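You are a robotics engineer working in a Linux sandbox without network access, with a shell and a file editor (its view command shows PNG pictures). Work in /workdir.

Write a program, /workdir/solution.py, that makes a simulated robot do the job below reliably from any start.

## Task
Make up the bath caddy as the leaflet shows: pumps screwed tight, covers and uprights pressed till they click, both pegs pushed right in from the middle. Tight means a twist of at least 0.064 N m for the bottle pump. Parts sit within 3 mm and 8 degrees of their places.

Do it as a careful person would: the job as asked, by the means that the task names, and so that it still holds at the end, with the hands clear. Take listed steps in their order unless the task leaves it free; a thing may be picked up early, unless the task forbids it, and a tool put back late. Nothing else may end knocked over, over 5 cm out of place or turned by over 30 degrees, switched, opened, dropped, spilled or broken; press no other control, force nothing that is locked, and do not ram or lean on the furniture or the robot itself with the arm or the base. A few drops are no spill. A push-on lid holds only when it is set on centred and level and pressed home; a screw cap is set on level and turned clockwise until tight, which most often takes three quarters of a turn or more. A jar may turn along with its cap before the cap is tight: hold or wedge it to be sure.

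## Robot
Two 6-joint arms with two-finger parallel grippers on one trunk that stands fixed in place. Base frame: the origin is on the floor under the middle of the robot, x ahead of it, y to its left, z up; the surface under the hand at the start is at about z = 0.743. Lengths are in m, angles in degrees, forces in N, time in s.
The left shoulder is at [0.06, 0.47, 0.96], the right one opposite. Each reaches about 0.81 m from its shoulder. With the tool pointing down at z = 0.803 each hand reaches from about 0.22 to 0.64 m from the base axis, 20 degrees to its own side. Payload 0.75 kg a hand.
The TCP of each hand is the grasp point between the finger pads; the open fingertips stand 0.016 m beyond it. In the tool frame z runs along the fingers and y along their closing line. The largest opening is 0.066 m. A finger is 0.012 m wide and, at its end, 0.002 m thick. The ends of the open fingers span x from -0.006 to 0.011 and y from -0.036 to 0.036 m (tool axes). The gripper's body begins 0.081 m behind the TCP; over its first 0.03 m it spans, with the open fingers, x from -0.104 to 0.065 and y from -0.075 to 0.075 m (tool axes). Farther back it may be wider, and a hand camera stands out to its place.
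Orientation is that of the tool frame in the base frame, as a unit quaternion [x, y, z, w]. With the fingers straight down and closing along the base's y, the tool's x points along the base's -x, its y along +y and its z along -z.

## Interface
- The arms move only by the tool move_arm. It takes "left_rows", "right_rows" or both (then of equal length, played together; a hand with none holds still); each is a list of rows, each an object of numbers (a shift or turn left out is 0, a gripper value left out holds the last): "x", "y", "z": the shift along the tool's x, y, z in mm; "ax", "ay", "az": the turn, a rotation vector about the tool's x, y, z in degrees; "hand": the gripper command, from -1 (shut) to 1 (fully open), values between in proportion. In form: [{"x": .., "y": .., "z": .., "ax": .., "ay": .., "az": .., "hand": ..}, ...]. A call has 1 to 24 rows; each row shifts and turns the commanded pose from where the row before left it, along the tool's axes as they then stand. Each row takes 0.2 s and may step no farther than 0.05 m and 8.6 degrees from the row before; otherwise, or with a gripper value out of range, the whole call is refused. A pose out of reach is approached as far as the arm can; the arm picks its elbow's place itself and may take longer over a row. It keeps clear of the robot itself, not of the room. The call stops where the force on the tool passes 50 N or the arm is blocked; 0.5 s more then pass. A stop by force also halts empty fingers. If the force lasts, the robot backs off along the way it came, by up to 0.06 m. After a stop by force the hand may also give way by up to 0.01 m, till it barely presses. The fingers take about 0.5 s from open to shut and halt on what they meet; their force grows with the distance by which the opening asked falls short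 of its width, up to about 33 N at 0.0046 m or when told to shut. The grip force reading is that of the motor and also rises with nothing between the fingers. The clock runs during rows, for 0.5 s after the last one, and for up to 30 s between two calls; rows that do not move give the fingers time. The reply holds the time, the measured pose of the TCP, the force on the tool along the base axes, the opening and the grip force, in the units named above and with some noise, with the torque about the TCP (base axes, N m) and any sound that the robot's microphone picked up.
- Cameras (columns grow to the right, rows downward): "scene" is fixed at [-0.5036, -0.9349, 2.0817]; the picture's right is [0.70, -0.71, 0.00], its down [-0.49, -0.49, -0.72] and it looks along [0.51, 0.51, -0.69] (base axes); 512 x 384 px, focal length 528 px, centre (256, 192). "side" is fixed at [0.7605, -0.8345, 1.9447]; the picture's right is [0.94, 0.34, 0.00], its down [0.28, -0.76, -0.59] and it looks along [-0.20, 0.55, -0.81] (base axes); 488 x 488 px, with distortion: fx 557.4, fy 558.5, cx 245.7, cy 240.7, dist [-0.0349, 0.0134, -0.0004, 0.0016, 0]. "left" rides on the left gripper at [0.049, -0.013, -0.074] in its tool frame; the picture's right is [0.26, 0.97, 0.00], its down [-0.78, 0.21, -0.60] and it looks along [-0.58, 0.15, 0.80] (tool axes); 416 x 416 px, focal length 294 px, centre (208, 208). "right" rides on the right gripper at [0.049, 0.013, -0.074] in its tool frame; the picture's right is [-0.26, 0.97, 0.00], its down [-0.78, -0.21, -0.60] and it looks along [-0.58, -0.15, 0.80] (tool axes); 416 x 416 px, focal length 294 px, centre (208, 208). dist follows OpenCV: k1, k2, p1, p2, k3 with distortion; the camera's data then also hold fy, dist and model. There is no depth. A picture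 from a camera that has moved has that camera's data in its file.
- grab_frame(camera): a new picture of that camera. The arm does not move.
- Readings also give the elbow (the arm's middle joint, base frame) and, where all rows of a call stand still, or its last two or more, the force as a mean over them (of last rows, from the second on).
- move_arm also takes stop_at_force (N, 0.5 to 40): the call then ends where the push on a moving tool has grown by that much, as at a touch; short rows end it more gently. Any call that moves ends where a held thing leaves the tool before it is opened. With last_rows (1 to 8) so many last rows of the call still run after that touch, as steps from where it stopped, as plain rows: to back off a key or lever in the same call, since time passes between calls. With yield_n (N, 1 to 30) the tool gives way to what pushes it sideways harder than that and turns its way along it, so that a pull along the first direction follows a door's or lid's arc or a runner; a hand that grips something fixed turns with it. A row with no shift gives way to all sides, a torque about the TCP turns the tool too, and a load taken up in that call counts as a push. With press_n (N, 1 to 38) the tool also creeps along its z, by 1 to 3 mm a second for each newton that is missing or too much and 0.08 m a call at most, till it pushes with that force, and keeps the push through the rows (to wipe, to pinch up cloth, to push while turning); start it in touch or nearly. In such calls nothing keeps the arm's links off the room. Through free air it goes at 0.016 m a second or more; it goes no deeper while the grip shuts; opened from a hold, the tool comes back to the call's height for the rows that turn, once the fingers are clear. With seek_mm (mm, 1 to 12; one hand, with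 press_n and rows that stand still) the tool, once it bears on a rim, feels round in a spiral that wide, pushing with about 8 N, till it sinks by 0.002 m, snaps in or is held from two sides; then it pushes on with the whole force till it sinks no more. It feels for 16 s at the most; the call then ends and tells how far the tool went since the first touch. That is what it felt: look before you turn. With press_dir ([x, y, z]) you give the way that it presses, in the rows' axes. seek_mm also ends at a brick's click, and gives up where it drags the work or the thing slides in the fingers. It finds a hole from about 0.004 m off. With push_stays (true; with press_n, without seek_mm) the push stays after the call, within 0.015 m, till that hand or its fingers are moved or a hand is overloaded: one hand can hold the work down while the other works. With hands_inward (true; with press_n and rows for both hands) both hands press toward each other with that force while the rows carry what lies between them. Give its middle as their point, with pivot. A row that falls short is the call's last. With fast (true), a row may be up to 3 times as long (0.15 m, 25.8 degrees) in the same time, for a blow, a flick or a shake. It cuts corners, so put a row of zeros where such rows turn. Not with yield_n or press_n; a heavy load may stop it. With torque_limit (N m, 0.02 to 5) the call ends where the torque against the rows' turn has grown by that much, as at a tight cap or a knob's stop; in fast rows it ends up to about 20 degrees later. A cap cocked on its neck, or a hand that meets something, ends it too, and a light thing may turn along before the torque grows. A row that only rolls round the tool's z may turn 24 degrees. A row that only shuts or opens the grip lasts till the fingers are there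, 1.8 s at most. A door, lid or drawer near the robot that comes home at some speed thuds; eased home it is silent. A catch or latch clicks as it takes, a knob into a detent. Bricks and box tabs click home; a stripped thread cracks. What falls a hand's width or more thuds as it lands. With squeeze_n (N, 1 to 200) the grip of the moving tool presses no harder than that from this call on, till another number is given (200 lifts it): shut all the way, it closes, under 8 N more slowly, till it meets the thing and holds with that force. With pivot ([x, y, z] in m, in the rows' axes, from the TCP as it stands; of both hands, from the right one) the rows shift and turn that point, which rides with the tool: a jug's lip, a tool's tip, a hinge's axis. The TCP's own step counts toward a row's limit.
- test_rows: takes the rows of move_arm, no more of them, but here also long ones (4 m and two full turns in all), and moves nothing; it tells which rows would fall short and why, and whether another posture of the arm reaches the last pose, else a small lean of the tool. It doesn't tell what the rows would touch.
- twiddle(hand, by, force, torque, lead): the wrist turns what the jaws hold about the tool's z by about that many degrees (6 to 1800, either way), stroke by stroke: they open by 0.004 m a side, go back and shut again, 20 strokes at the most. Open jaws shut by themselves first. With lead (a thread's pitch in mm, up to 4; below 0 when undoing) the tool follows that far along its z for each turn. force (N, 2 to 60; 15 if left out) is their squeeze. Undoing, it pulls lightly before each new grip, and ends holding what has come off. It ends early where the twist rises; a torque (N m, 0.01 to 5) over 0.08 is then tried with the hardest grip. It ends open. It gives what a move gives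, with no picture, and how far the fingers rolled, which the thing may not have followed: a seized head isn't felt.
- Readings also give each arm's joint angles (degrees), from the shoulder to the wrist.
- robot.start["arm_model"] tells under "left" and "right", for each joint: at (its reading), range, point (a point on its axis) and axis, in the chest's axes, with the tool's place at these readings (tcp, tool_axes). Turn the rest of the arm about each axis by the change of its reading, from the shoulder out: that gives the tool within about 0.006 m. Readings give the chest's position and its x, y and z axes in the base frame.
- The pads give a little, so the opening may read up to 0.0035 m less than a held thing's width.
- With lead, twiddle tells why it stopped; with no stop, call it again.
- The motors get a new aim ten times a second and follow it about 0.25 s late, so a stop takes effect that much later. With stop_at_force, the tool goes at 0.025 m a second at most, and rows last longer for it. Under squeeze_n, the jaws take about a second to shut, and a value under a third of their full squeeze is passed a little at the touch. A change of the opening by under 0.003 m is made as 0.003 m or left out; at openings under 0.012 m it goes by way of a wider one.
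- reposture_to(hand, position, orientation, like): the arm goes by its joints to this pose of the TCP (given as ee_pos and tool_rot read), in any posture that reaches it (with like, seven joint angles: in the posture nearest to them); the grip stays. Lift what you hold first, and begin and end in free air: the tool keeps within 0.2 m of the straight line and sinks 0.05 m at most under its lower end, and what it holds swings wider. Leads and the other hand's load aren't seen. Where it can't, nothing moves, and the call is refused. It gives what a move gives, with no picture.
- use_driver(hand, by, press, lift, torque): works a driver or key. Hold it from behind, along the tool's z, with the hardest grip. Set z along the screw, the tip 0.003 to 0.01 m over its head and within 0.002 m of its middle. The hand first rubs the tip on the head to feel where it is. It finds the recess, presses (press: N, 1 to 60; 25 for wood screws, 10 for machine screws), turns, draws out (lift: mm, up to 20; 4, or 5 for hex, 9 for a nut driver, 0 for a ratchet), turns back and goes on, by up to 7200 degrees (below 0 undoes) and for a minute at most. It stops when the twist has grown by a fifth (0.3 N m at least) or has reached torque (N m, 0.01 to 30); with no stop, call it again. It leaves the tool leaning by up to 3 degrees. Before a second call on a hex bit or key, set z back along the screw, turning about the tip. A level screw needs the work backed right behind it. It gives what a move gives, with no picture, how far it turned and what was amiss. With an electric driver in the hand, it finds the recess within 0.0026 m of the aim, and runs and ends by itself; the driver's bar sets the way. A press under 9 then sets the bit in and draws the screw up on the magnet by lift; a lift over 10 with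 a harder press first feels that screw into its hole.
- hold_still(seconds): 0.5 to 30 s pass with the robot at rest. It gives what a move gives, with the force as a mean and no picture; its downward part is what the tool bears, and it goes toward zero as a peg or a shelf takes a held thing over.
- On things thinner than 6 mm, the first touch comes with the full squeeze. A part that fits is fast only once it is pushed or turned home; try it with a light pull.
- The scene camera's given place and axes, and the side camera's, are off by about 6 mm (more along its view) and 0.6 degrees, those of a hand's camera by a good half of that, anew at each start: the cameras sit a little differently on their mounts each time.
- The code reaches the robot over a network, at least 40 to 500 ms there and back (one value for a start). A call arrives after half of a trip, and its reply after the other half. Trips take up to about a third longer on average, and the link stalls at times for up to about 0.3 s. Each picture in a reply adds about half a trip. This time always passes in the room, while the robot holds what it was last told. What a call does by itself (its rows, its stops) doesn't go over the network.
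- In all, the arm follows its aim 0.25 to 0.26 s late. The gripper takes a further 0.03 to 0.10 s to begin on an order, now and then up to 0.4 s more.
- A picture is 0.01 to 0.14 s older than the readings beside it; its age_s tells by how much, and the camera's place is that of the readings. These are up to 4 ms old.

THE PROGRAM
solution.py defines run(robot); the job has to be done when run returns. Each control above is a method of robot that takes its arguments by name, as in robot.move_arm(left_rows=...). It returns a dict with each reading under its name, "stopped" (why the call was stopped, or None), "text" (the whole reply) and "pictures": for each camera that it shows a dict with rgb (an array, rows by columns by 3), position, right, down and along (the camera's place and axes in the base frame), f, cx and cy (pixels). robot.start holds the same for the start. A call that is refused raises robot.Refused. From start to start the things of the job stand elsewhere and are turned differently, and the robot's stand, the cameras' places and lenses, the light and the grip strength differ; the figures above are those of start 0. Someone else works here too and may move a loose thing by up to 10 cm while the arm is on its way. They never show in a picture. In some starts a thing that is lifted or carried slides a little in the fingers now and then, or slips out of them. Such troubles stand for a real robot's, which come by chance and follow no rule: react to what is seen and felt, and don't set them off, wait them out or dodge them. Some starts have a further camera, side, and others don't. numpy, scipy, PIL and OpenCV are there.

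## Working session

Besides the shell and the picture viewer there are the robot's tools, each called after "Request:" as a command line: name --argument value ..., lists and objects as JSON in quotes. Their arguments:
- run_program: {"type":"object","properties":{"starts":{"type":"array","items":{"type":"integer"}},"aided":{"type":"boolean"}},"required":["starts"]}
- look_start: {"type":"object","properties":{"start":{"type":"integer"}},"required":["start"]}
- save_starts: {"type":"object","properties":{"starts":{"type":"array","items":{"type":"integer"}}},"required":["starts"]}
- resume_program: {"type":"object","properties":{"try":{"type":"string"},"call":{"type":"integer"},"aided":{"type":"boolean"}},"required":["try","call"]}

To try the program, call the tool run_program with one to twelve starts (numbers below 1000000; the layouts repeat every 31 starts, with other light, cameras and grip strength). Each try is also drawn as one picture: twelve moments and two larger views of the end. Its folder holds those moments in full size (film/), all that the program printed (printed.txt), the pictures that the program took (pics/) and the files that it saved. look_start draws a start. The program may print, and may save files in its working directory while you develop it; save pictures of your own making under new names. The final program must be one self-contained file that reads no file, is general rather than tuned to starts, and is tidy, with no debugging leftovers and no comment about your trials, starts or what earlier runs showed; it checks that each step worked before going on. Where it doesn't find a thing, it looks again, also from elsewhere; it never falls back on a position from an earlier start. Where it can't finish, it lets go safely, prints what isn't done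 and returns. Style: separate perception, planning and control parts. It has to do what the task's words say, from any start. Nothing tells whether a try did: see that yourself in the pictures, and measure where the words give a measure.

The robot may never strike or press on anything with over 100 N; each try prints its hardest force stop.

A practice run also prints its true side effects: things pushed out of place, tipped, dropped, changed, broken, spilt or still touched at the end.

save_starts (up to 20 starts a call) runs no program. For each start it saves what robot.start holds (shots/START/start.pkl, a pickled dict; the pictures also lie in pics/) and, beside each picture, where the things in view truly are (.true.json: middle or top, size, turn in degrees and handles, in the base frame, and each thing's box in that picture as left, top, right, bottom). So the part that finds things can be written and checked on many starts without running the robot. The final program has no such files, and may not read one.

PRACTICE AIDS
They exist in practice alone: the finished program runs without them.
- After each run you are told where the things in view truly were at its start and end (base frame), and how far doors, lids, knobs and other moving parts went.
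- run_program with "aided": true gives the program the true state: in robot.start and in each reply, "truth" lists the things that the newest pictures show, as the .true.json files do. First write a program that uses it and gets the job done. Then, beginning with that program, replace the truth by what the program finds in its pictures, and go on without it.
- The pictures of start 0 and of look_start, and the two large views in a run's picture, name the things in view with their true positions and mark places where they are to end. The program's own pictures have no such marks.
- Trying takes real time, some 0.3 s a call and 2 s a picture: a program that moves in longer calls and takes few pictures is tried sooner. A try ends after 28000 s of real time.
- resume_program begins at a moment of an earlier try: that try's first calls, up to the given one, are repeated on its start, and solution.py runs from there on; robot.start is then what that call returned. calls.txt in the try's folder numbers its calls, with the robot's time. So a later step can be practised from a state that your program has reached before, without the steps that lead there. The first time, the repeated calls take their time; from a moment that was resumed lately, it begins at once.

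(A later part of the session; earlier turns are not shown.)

View /workdir/tmp/m1.png

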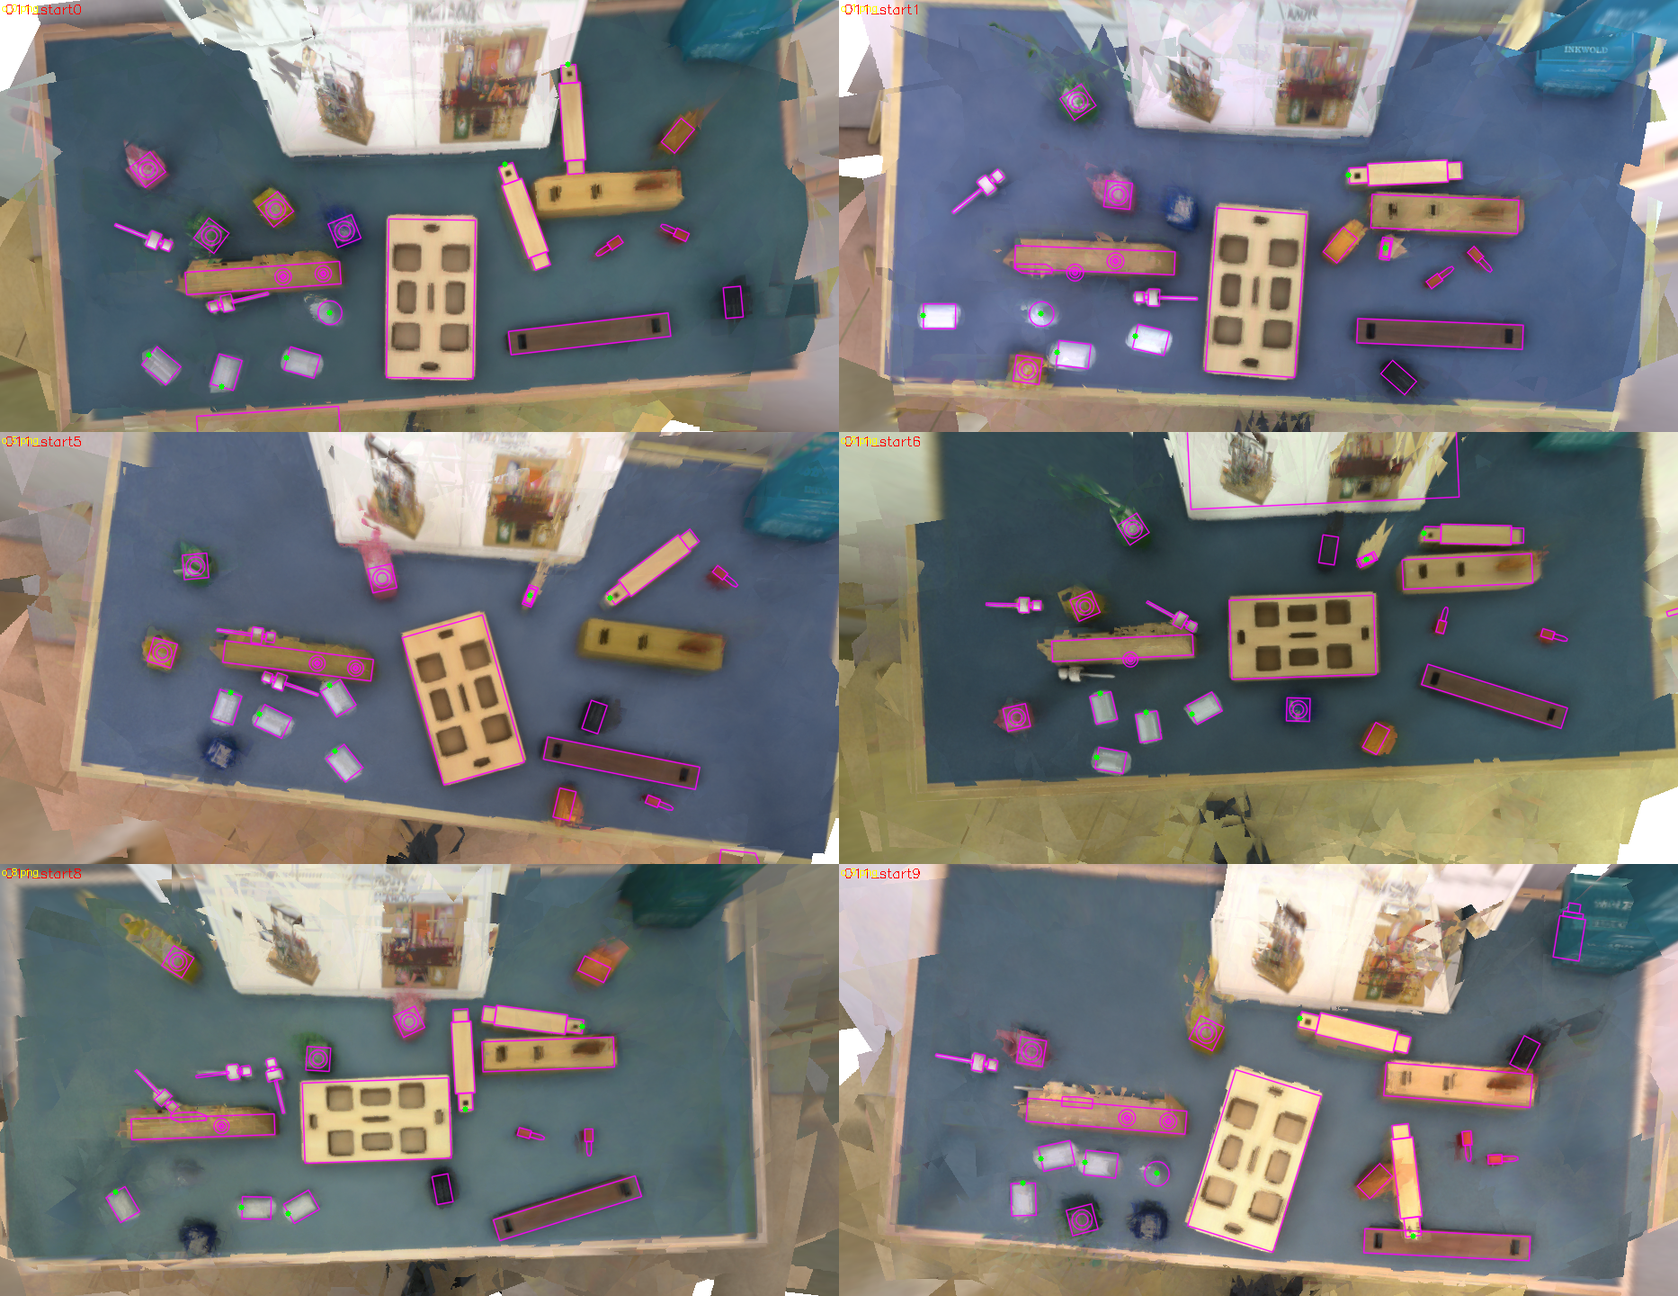

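View /workdir/tmp/m.png

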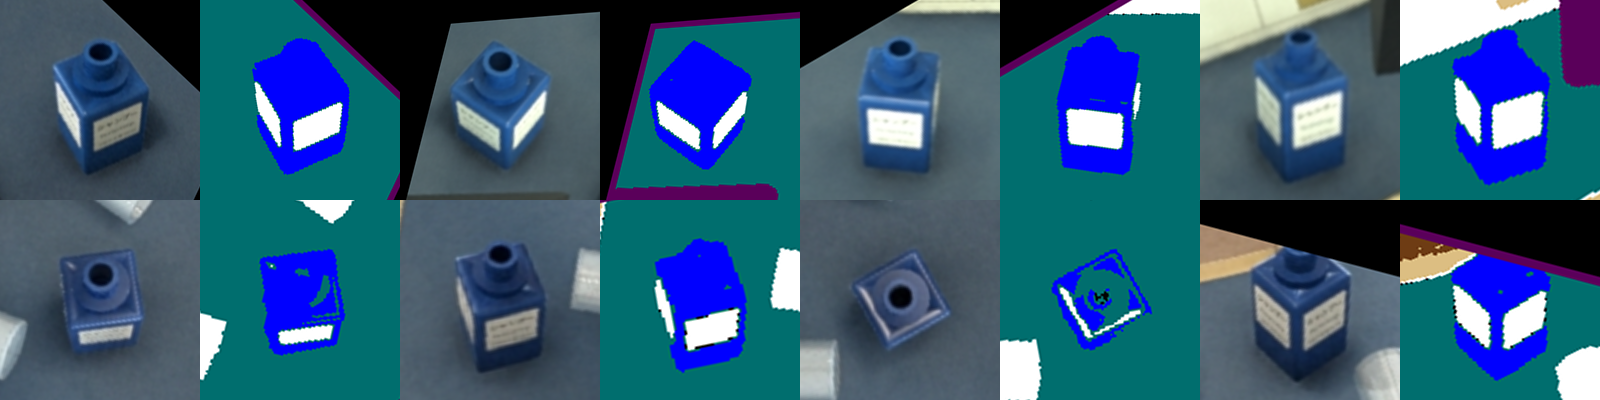

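```bash
cd /workdir && ls -la . src exp tools runs && wc -l src/*
```

```text
.:
total 68
drwxr-xr-x 12 agent agent  4096 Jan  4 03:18 .
drwxr-xr-x 22 root  root   4096 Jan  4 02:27 ..
drwxr-xr-x  2 agent agent  4096 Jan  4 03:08 __pycache__
drwxr-xr-x  2 agent agent  4096 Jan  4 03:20 exp
drwxr-xr-x  2 agent agent  4096 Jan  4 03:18 old
drwxr-xr-x  2 agent agent  4096 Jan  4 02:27 pics
drwxr-xr-x 27 agent agent  4096 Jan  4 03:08 runs
drwxr-xr-x 37 agent agent  4096 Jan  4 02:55 shots
-rw-r--r--  1 agent agent 13720 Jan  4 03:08 solution.py
drwxr-xr-x  2 agent agent  4096 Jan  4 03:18 src
drwxr-xr-x  3 agent agent  4096 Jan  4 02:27 start0
drwxr-xr-x  2 agent agent  4096 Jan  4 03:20 tmp
drwxr-xr-x  2 agent agent  4096 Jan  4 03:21 tools

exp:
total 116
drwxr-xr-x  2 agent agent 4096 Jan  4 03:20 .
drwxr-xr-x 12 agent agent 4096 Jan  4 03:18 ..
-rw-r--r--  1 agent agent 3525 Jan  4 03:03 arm0.py
-rw-r--r--  1 agent agent 4111 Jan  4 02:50 basefit.py
-rw-r--r--  1 agent agent 2079 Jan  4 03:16 colours.py
-rw-r--r--  1 agent agent 7309 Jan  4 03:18 core0.py
-rw-r--r--  1 agent agent  933 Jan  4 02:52 crops.py
-rw-r--r--  1 agent agent 1629 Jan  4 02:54 ctl.py
-rw-r--r--  1 agent agent 1381 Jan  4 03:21 det.py
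-rw-r--r--  1 agent agent 3999 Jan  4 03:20 dev.py
-rw-r--r--  1 agent agent 1004 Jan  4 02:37 e1.py
-rw-r--r--  1 agent agent 1146 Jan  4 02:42 e2.py
-rw-r--r--  1 agent agent 1959 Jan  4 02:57 e3.py
-rw-r--r--  1 agent agent 1035 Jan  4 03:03 e4.py
-rw-r--r--  1 agent agent 2388 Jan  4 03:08 e5.py
-rw-r--r--  1 agent agent 2335 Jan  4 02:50 errfit.py
-rw-r--r--  1 agent agent 1374 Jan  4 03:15 grip.py
-rw-r--r--  1 agent agent 1683 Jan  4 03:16 grip2.py
-rw-r--r--  1 agent agent 4281 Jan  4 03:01 kin.py
-rw-r--r--  1 agent agent 1338 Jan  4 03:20 leaf.py
-rw-r--r--  1 agent agent  907 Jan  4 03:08 ortho.py
-rw-r--r--  1 agent agent 2133 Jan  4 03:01 pickviews.py
-rw-r--r--  1 agent agent 2375 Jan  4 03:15 poe.py
-rw-r--r--  1 agent agent 5645 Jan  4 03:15 shapefit.py
-rw-r--r--  1 agent agent 1578 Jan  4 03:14 show.py

runs:
total 108
drwxr-xr-x 27 agent agent 4096 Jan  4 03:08 .
drwxr-xr-x 12 agent agent 4096 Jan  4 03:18 ..
drwxr-xr-x  3 agent agent 4096 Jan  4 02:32 002_start1
drwxr-xr-x  4 agent agent 4096 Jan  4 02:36 004_start0
drwxr-xr-x  4 agent agent 4096 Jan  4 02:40 005_start0
drwxr-xr-x  4 agent agent 4096 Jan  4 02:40 005_start1
drwxr-xr-x  4 agent agent 4096 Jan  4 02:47 006_start0
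drwxr-xr-x  4 agent agent 4096 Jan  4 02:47 006_start14
drwxr-xr-x  4 agent agent 4096 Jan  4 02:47 006_start2
drwxr-xr-x  4 agent agent 4096 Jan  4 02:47 006_start24
drwxr-xr-x  4 agent agent 4096 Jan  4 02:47 006_start28
drwxr-xr-x  4 agent agent 4096 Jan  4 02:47 006_start30
drwxr-xr-x  4 agent agent 4096 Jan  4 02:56 008_start0
drwxr-xr-x  4 agent agent 4096 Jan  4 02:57 009_start0
drwxr-xr-x  4 agent agent 4096 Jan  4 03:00 010_start0
drwxr-xr-x  4 agent agent 4096 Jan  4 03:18 011_start0
drwxr-xr-x  4 agent agent 4096 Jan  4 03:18 011_start1
drwxr-xr-x  4 agent agent 4096 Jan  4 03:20 011_start10
drwxr-xr-x  4 agent agent 4096 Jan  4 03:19 011_start2
drwxr-xr-x  4 agent agent 4096 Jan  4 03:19 011_start3
drwxr-xr-x  4 agent agent 4096 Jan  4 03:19 011_start4
drwxr-xr-x  4 agent agent 4096 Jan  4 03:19 011_start5
drwxr-xr-x  4 agent agent 4096 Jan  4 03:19 011_start6
drwxr-xr-x  4 agent agent 4096 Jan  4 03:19 011_start7
drwxr-xr-x  4 agent agent 4096 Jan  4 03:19 011_start8
drwxr-xr-x  4 agent agent 4096 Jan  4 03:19 011_start9
drwxr-xr-x  4 agent agent 4096 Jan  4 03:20 012_start0

src:
total 72
drwxr-xr-x  2 agent agent  4096 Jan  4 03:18 .
drwxr-xr-x 12 agent agent  4096 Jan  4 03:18 ..
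-rw-r--r--  1 agent agent   646 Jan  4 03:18 00_header.py
-rw-r--r--  1 agent agent  2498 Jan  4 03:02 10_geometry.py
-rw-r--r--  1 agent agent  6890 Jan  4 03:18 20_kinematics.py
-rw-r--r--  1 agent agent  4920 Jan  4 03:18 30_shapes.py
-rw-r--r--  1 agent agent  5143 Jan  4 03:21 35_parts.py
-rw-r--r--  1 agent agent 10364 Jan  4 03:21 40_views.py
-rw-r--r--  1 agent agent  6140 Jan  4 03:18 42_calibrate.py
-rw-r--r--  1 agent agent  8439 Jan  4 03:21 44_detect.py

tools:
total 28
drwxr-xr-x  2 agent agent 4096 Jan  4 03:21 .
drwxr-xr-x 12 agent agent 4096 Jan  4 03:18 ..
-rw-r--r--  1 agent agent  745 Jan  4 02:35 ls_truth.py
-rwxr-xr-x  1 agent agent  232 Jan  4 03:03 mk.sh
-rw-r--r--  1 agent agent  869 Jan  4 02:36 mont.py
-rw-r--r--  1 agent agent  337 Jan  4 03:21 rep.py
-rw-r--r--  1 agent agent  229 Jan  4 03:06 truth.py
   21 src/00_header.py
   85 src/10_geometry.py
  160 src/20_kinematics.py
   96 src/30_shapes.py
  122 src/35_parts.py
  203 src/40_views.py
  112 src/42_calibrate.py
  156 src/44_detect.py
  955 total
```

```bash
cd /workdir && cat src/00_header.py src/10_geometry.py src/20_kinematics.py
```

```text
"""Make up the bath caddy as its leaflet shows, with two arms and the cameras on their hands.

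The file has five parts: geometry and models, perception, planning, control, and the task itself.
Lengths are in metres and angles in degrees, except in the part drawings, which are in millimetres.
"""
import functools
import itertools
from dataclasses import dataclass, field

import cv2
import numpy as np
from scipy import ndimage
from scipy.spatial import ConvexHull
from scipy.spatial.transform import Rotation

cv2.setNumThreads(1)

MM = 0.001
HANDS = ("left", "right")
SIDE = {"left": 1, "right": -1}
OTHER = {"left": "right", "right": "left"}
# ======================================================================================================
# Geometry
# ======================================================================================================

def unit(v):
    v = np.asarray(v, float)
    return v / np.maximum(np.linalg.norm(v, axis=-1, keepdims=True), 1e-12)


def wrap(angle, period=360.0):
    return (angle + period / 2) % period - period / 2


def turn(axis, angle):
    """Pose(s) turned about the x, y or z axis."""
    angle = np.radians(angle)
    i = "xyz".index(axis)
    j, k = (i + 1) % 3, (i + 2) % 3
    T = np.zeros(np.shape(angle) + (4, 4))
    T[..., i, i] = T[..., 3, 3] = 1
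    T[..., j, j] = T[..., k, k] = np.cos(angle)
    T[..., k, j] = np.sin(angle)
    T[..., j, k] = -np.sin(angle)
    return T


def shift(x=0.0, y=0.0, z=0.0):
    """Pose(s) shifted along the axes."""
    T = np.zeros(np.broadcast(x, y, z).shape + (4, 4)) + np.eye(4)
    T[..., 0, 3], T[..., 1, 3], T[..., 2, 3] = x, y, z
    return T


def inverse(T):
    out = np.zeros_like(T)
    out[..., :3, :3] = np.swapaxes(T[..., :3, :3], -1, -2)
    out[..., :3, 3] = -np.einsum("...ji,...j->...i", T[..., :3, :3], T[..., :3, 3])
    out[..., 3, 3] = 1
    return out


def carry(T, points):
    """Points moved by the pose(s) T."""
    points = np.asarray(points, float)
    moved = points @ np.swapaxes(T[..., :3, :3], -1, -2)
    return moved + (T[..., None, :3, 3] if points.ndim > 1 else T[..., :3, 3])


def screw(x):
    """Pose from a shift (m) and a rotation vector (rad)."""
    T = shift(*x[:3])
    T[:3, :3] = Rotation.from_rotvec(x[3:]).as_matrix()
    return T


def unscrew(T):
    return np.r_[T[:3, 3], Rotation.from_matrix(T[:3, :3]).as_rotvec()]


def about(point, T):
    """The motion T carried out about a point instead of the origin."""
    return shift(*point) @ T @ shift(*-np.asarray(point))


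def angle_between(a, b):
    return np.degrees(np.arccos(np.clip(np.sum(unit(a) * unit(b), -1), -1, 1)))


def heading(v):
    return np.degrees(np.arctan2(v[..., 1], v[..., 0]))


def swing(a, b):
    """The least turn that takes direction a to direction b."""
    return screw(np.r_[0, 0, 0, unit(np.cross(a, b)) * np.radians(angle_between(a, b))])


def blend(A, B, shares):
    """Poses on the straight way from A to B."""
    step = unscrew(inverse(A) @ B)
    return np.array([A @ screw(step * share) for share in shares])


UP = np.array([0.0, 0.0, 1.0])
TOOL_DOWN = np.diag([-1.0, 1.0, -1.0, 1.0])
# ======================================================================================================
# Arm model
# ======================================================================================================

UPPER_ARM = (0.05955, 0.3)
FOREARM = 0.3
WRIST_TO_TCP = 0.1997
JOINT_AXES = "zyyxyx"
LINKS = (shift(), shift(), shift(UPPER_ARM[0], 0, UPPER_ARM[1]) @ turn("y", -90), shift(FOREARM), shift(), shift(),
         shift(WRIST_TO_TCP) @ turn("y", 90))
JOINT_SIGNS = {"left": np.array([-1, 1, 1, -1, 1, -1]), "right": np.ones(6)}


def shoulder(hand):
    return np.array([0.06, 0.47 * SIDE[hand], 0.96])


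def link_frames(hand, q, errors=(np.eye(4),) * 6):
    """The frames in which the six joints turn, then the tool's, for one posture or many."""
    q = np.asarray(q, float)
    T, frames = shift(*shoulder(hand)), []
    for i, axis in enumerate(JOINT_AXES):
        frames.append(T @ (LINKS[i] @ errors[i]))
        T = frames[-1] @ turn(axis, q[..., i])
    return frames + [T @ LINKS[6]]


def forward(hand, q):
    return link_frames(hand, q)[-1]


def joint_axes(hand, q):
    """A point on each joint's axis, the axes' directions, and the tool's pose."""
    frames = link_frames(hand, q)
    points = np.array([frame[:3, 3] for frame in frames[:6]])
    axes = np.array([frame[:3, "xyz".index(axis)] for frame, axis in zip(frames, JOINT_AXES)])
    return points, axes, frames[6]


def jacobian(hand, q):
    """The tool's shift (m) and turn (rad) in the base frame for a degree of each joint."""
    points, axes, tool = joint_axes(hand, q)
    return np.radians(np.vstack([np.cross(axes, tool[:3, 3] - points).T, axes.T]))


def pose_gap(A, B):
    """The shift and the turn, in the base frame, that take pose A to pose B."""
    return np.r_[B[:3, 3] - A[:3, 3], unscrew(B @ inverse(A))[3:]]


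def joint_step(hand, q, A, B):
    """The small change of posture q that moves the tool from A to B."""
    return np.linalg.lstsq(jacobian(hand, q), pose_gap(A, B), rcond=1e-3)[0]


def posture(hand, T):
    """Joint angles, elbow up, for tool pose(s); NaN where out of reach."""
    upper = np.hypot(*UPPER_ARM)
    crank = np.degrees(np.arctan2(*UPPER_ARM))
    wrist = T[..., :3, 3] - T[..., :3, 2] * WRIST_TO_TCP - shoulder(hand)
    span = np.linalg.norm(wrist, axis=-1)
    with np.errstate(invalid="ignore"):
        rise = np.arccos((upper ** 2 + span ** 2 - FOREARM ** 2) / (2 * upper * span))
        bend = np.arccos((upper ** 2 + FOREARM ** 2 - span ** 2) / (2 * upper * FOREARM))
    q0 = heading(wrist)
    q1 = np.degrees(np.arctan2(np.hypot(wrist[..., 0], wrist[..., 1]), wrist[..., 2]) - rise) - crank
    q2 = 180 - np.degrees(bend) + crank
    M = turn("y", 90 - q1 - q2) @ turn("z", -q0) @ T @ turn("y", -90)
    q3 = np.degrees(np.arctan2(M[..., 1, 0], -M[..., 2, 0]))
    q4 = np.degrees(np.arccos(np.clip(M[..., 0, 0], -1, 1)))
    q5 = np.degrees(np.arctan2(M[..., 0, 1], M[..., 0, 2]))
    return np.stack([q0, q1, q2, q3, q4, q5], -1)


def joint_margin(q):
    """Degrees by which postures stay clear of the joint stops, a straight elbow and a straight wrist."""
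    low = np.array([-150, -70, 28, -168, 16, -168])
    high = np.array([150, 64, 165, 168, 116, 168])
    return np.nan_to_num(np.minimum(q - low, high - q).min(-1), nan=-99.0)


def droop(hand, q):
    """Degrees by which the arm's own weight pulls its soft joints from their command."""
    points, axes, tool = joint_axes(hand, q)
    fore = points[3] - points[2]
    links = ((0.8, (points[1] + points[2]) / 2), (0.32, points[2] + 0.35 * fore), (0.41, points[2] + 0.85 * fore),
             (0.12, points[3] + 0.05 * tool[:3, 2]), (0.45, points[3] + 0.11 * tool[:3, 2] - 0.02 * tool[:3, 0]))
    torque = np.zeros(6)
    for count, (mass, centre) in enumerate(links, 2):
        torque[:count] += np.sum(axes * np.cross(centre - points, -9.81 * mass * UP), 1)[:count]
    return torque * [0, 0.17, 0.15, 1.0, 0.6, 0]


def pose_from(position, axes):
    T = shift(*position)
    T[:3, :3] = axes.as_matrix()
    return T


def read_tool(hand, reply):
    return pose_from(reply[f"{hand}_ee_pos"], Rotation.from_quat(reply[f"{hand}_tool_rot"]))


def read_camera(picture):
    axes = np.array([picture["right"], picture["down"], picture["along"]]).T
    return pose_from(picture["position"], Rotation.from_matrix(axes))


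def read_joints(hand, reply):
    """The motors' angles, made finer than their rounded readings with the help of the tool's pose."""
    q = np.array(reply[f"{hand}_joint angles"], float)[[0, 1, 3, 4, 5, 6]] * JOINT_SIGNS[hand]
    miss = pose_gap(forward(hand, q), read_tool(hand, reply))
    weight = np.repeat([1 / 0.00007, 1 / 0.0008], 3)
    system = np.vstack([jacobian(hand, q) * weight[:, None], np.eye(6) / 0.04])
    return q + np.linalg.lstsq(system, np.r_[miss * weight, np.zeros(6)], rcond=None)[0]


class Calibration:
    """How an arm and its camera truly lie, given the motors' readings.

    The errors are a small screw before each joint and one at the camera, then each joint's flex under weight.
    """

    def __init__(self, hand, given_mount):
        self.hand, self.given_mount = hand, given_mount
        spread = np.tile([0.5 * MM] * 3 + [0.07] * 3, (7, 1))
        spread[0] = [2 * MM] * 3 + [0.2] * 3
        spread[6] = [3 * MM, 3 * MM, 6 * MM, 0.3, 0.3, 0.3]
        for i, (axis, offset) in enumerate(zip(JOINT_AXES, (1.2, 0.7, 0.7, 3, 3, 3))):
            spread[i, 3 + "xyz".index(axis)] = offset
        spread[:, 3:] = np.radians(spread[:, 3:])
        self.spread = np.r_[spread.ravel(), np.full(6, 0.4)]
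        self.errors = np.zeros(len(self.spread))
        self.correct(0.0)

    def correct(self, step):
        self.errors += step
        screws = [screw(x) for x in self.errors[:42].reshape(7, 6)]
        self.links, self.mount = screws[:6], self.given_mount @ screws[6]

    def frames(self, motors):
        return link_frames(self.hand, motors + self.errors[42:] * droop(self.hand, motors), self.links)

    def tool(self, motors):
        return self.frames(motors)[-1]

    def motors_for(self, q):
        """The motor angles that truly put the tool where the ideal arm has it in posture q."""
        motors = q.copy()
        for _ in range(3):
            motors += joint_step(self.hand, q, self.tool(motors), forward(self.hand, q))
        return motors

    def sensitivity(self, motors, points, pulls):
        """Change of measured edge positions with each error; pulls are their gradients in space."""
        frames = self.frames(motors)
        frames[-1] = frames[-1] @ self.mount
        columns = [np.c_[pulls @ F[:3, :3], np.cross(points - F[:3, 3], pulls) @ F[:3, :3]] for F in frames]
        joints = np.stack([columns[i][:, 3 + "xyz".index(axis)] for i, axis in enumerate(JOINT_AXES)], 1)
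        return -np.hstack(columns + [joints * np.radians(droop(self.hand, motors))])
```

```bash
cd /workdir && cat src/30_shapes.py src/35_parts.py
```

```text
# ======================================================================================================
# Solid models
# ======================================================================================================

def block(x, y, z):
    """Corners of a box; each side is a (from, to) pair or a length about zero."""
    spans = [side if np.ndim(side) else (-side / 2, side / 2) for side in (x, y, z)]
    return np.array(list(itertools.product(*spans)), float)


def circle(diameter, z, sides=24):
    angle = np.arange(sides) * 2 * np.pi / sides
    return np.c_[np.cos(angle) * diameter / 2, np.sin(angle) * diameter / 2, np.full(sides, float(z))]


def drum(diameter, bottom, top, sides=24):
    return np.vstack([circle(diameter, bottom, sides), circle(diameter, top, sides)])


def rim(x, y, length, width, z):
    """A level rectangle, as a closed outline."""
    return np.array([[x + i * length / 2, y + j * width / 2, z] for i, j in ((-1, -1), (1, -1), (1, 1), (-1, 1))])


class Shape:
    """A union of convex solids, with the edges that a camera sees on it and points all over its skin.

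    Solids are given by their corners; marks are closed outlines on a face, such as the rim of a pocket.
    """

    def __init__(self, solids, marks=(), pitch=4.0):
        hulls = [ConvexHull(corners * MM) for corners in solids]
        faces = [np.unique(hull.equations.round(7), axis=0) for hull in hulls]
        self.solids = [hull.points for hull in hulls]
        self.planes = np.vstack(faces)
        self.first_plane = np.cumsum([0] + [len(planes) for planes in faces[:-1]])
        edges = [edge for hull in hulls for edge in self._hull_edges(hull)]
        for outline in marks:
            normal = unit(np.cross(outline[1] - outline[0], outline[2] - outline[1]))
            edges += [(a * MM, b * MM, normal, normal) for a, b in zip(outline, np.roll(outline, -1, 0))]
        self._sample_edges(edges, pitch * MM)
        corners = np.vstack(self.solids)
        scatter = np.random.default_rng(0).uniform(corners.min(0), corners.max(0), (1000, 3))
        self.core = scatter[self.distance(scatter) < -MM][:80]
        self.resize(1.0)

    @staticmethod
    def _hull_edges(hull):
        for i, (corners, neighbours) in enumerate(zip(hull.simplices, hull.neighbors)):
            for opposite, j in enumerate(neighbours):
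                normals = hull.equations[[i, j], :3]
                if i < j and normals[0] @ normals[1] < 0.9995:
                    yield (*hull.points[np.delete(corners, opposite)], *normals)

    def _sample_edges(self, edges, pitch):
        rows = []
        for a, b, normal, other in edges:
            count = max(1, round(np.linalg.norm(b - a) / pitch))
            rows += [(a + (b - a) * (i + 0.5) / count, unit(b - a), normal, other) for i in range(count)]
        points, tangents, normals, others = np.swapaxes(np.array(rows), 0, 1)
        bend = np.sum(normals * others, 1)
        mark = bend > 0.9999
        probes = [points + 0.3 * MM * unit(v) for v in (normals - others, others - normals, normals + others)]
        keep = mark | np.all([self.distance(probe) > 0 for probe in probes], 0)
        self.points, self.tangents = points[keep], tangents[keep]
        self.normals = np.stack([normals[keep], others[keep]])
        self.sharp = (mark | (bend < 0.6))[keep]

    def resize(self, factor):
        self.points, self.core = self.points * factor, self.core * factor
        self.planes = self.planes * [1, 1, 1, factor]
        self.solids = [corners * factor for corners in self.solids]
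        self.corners = np.vstack(self.solids)
        self.middle = (self.corners.min(0) + self.corners.max(0)) / 2
        self.radius = np.linalg.norm(self.corners - self.middle, axis=1).max()

    def distance(self, points):
        """A lower bound of each point's distance from the shape, negative inside."""
        heights = points @ self.planes[:, :3].T + self.planes[:, 3]
        return np.maximum.reduceat(heights, self.first_plane, -1).min(-1)

    def hides(self, points, eye):
        """Which of the points the shape hides from the eye."""
        start = points @ self.planes[:, :3].T + self.planes[:, 3]
        slope = self.planes[:, :3] @ eye + self.planes[:, 3] - start + 1e-12
        crossing = -start / slope
        enter = np.maximum.reduceat(np.where(slope < 0, crossing, 0), self.first_plane, 1)
        leave = np.minimum.reduceat(np.where(slope > 0, crossing, 1), self.first_plane, 1)
        return (np.maximum(enter, 0) < np.minimum(leave, 1)).any(1)

    def edges_facing(self, eye):
        """Indices of the edge points that face the eye, and which of them lie on an outline."""
        front = np.sum(self.normals * unit(eye - self.points), -1)
        outline = (front[0] > 0) != (front[1] > 0)
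        index = np.flatnonzero(outline | (self.sharp & (front.min(0) > 0.15)))
        return index, outline[index]
# ======================================================================================================
# The kit, drawn in millimetres at its nominal size; each part's z points up as it sits in the caddy
# ======================================================================================================

@dataclass(eq=False)
class Rest:
    """A way in which a thing can lie or stand."""
    attitude: np.ndarray = field(default_factory=shift)
    period: float = 360     # it looks the same again after this turn about the vertical; 0 if it is round
    lift: float = 0         # height of its lowest point over the table
    hidden: float = 0       # height up to which a rack may hide it
    firm: bool = True       # whether a flat face fixes its height and tilt


@dataclass(eq=False)
class Kind:
    """A sort of thing: how it looks and how it can lie."""
    name: str
    shape: Shape
    colours: tuple
    period: float
    rests: tuple


@dataclass(eq=False)
class Thing:
    kind: Kind
    pose: np.ndarray
    rest: Rest = None

    @property
    def shape(self):
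        return self.kind.shape

    @property
    def middle(self):
        return carry(self.pose, self.shape.middle)


def base_kind():
    rims = [rim(0, 0, 49.8, 9.5, 26)]
    for s in (-1, 1):
        rims += [rim(108 * s, 0, 13, 27, 26), rim(0, 38 * s, 51.8, 29.7, 26)]
        rims += [rim(62 * s, 38 * t, 43.8, 43.8, 26) for t in (-1, 1)]
    return Kind("base", Shape([block(256.3, 140.3, (0, 28))], rims, 6), ("wood",), 180, (Rest(period=180),))


def pump_rack_kind():
    holes = [rim(65.2 * i, 0, 9.5, 9.5, 66) for i in (-1.5, -0.5, 0.5, 1.5)]
    shape = Shape([block(250.5, 36.2, (0, 66))], holes, 6)
    return Kind("pump rack", shape, ("wood", "brown", "orange"), 180, (Rest(period=180),))


def token_rack_kind():
    slots = [rim(-85, 0, 14.5, 28.4, 25.5), rim(-20, 0, 14.5, 28.4, 25.5), rim(65, 0, 52, 12.4, 25.5)]
    return Kind("token rack", Shape([block(230.3, 52.2, (0, 25.7))], slots, 6), ("wood", "brown", "orange"), 360, (Rest(),))


def leaflet_kind():
    wedge = np.vstack([block((0, 190), 448, (0, 3)), block((168, 175), 448, (294, 295))])
    return Kind("leaflet", Shape([wedge], pitch=10), ("white",), 360, (Rest(),))


def token_kind():
    shape = Shape([np.vstack([block(48, 8, (0, 58)), block(2, 8, (58, 69.7))])], pitch=3)
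    rests = (Rest(period=180, lift=4, hidden=28, firm=False), Rest(turn("x", 90)))
    return Kind("token", shape, ("orange", "brown", "red", "wood"), 180, rests)


def soap_kind(colour):
    rests = (Rest(period=180), Rest(turn("x", 90), 180), Rest(turn("y", 90), 180))
    return Kind(f"{colour} soap", Shape([block(49.8, 28, (0, 59.4))]), (colour,), 180, rests)


def bottle_kind(colour):
    shape = Shape([block(41, 41, (0, 65.7)), drum(31.5, 65.7, 73.7), drum(18.4, 73.7, 87.8)], [circle(12.2, 87.8)])
    return Kind(f"{colour} bottle", shape, (colour,), 90, (Rest(period=90), Rest(turn("x", 90))))


def pump_kind():
    shape = Shape([drum(4.2, 0, 59), drum(26.4, 59, 76.2), drum(8.2, 76.2, 83), drum(16, 83, 97.2)], pitch=3)
    rests = (Rest(period=0, lift=6.5, hidden=66, firm=False), Rest(turn("y", 91), firm=False),
             Rest(turn("y", 104), firm=False))
    return Kind("pump", shape, ("white",), 0, rests)


def cover_kind():
    return Kind("cover", Shape([drum(38.6, 0, 50.4)]), ("white",), 0, (Rest(period=0), Rest(turn("y", 90), 180)))


def upright_kind():
    hole = [np.c_[np.full(4, 5.8 * s), rim(0, 163.6, 9.5, 9.3, 0)[::s, :2]] for s in (-1, 1)]
    shape = Shape([block(11.7, 26.1, (0, 22)), block(15.8, 34.2, (22, 147)), block(11.6, 24.2, (147, 176.5))], hole, 3)
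    rests = (Rest(turn("y", 90)), Rest(period=180, hidden=28, firm=False), Rest(turn("x", 90)))
    return Kind("upright", shape, ("wood",), 180, rests)


def handle_kind():
    slots = [rim(108 * s, 0, 13.4, 25.2, 11.8) for s in (-1, 1)]
    return Kind("handle", Shape([block(260, 38, (0, 11.8))], slots, 5), ("brown",), 180, (Rest(period=180),))


def peg_kind():
    shank = np.vstack([block((0, 18.3), 8.1, (0, 8)), block((18.3, 24.9), 4.1, (0, 4))])
    shape = Shape([block((-21.8, 0), 13.9, (0, 16.2)), shank], pitch=2)
    return Kind("peg", shape, ("red",), 360, (Rest(), Rest(turn("x", 90)), Rest(turn("x", -90)), Rest(turn("x", 180))))


KINDS = {kind.name: kind for kind in (
    base_kind(), leaflet_kind(), pump_rack_kind(), token_rack_kind(), handle_kind(),
    *map(bottle_kind, ("yellow", "green", "pink", "blue")), *map(soap_kind, ("black", "orange")),
    upright_kind(), token_kind(), peg_kind(), cover_kind(), pump_kind())}
COUNT = {"upright": 2, "peg": 2, "pump": 4, "cover": 4}


def finger_solids(opening):
    """The two fingers in the tool frame (mm), for an opening in metres."""
    sections = [block(x, y, (z, z)) for x, y, z in (
        ((-1.5, 8.5), (0, 1.2), 16.6), ((-17, 16.5), (3.5, 19.5), -24), ((-26, 29), (5.5, 26), -44),
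        ((-29, 29), (5.5, 26), -56), ((-22, 22), (5.5, 26), -73))]
    pieces = [np.vstack(pair) + [0, opening / MM / 2, 0] for pair in zip(sections, sections[1:])]
    return [piece * [1, s, 1] for piece in pieces for s in (-1, 1)]
```

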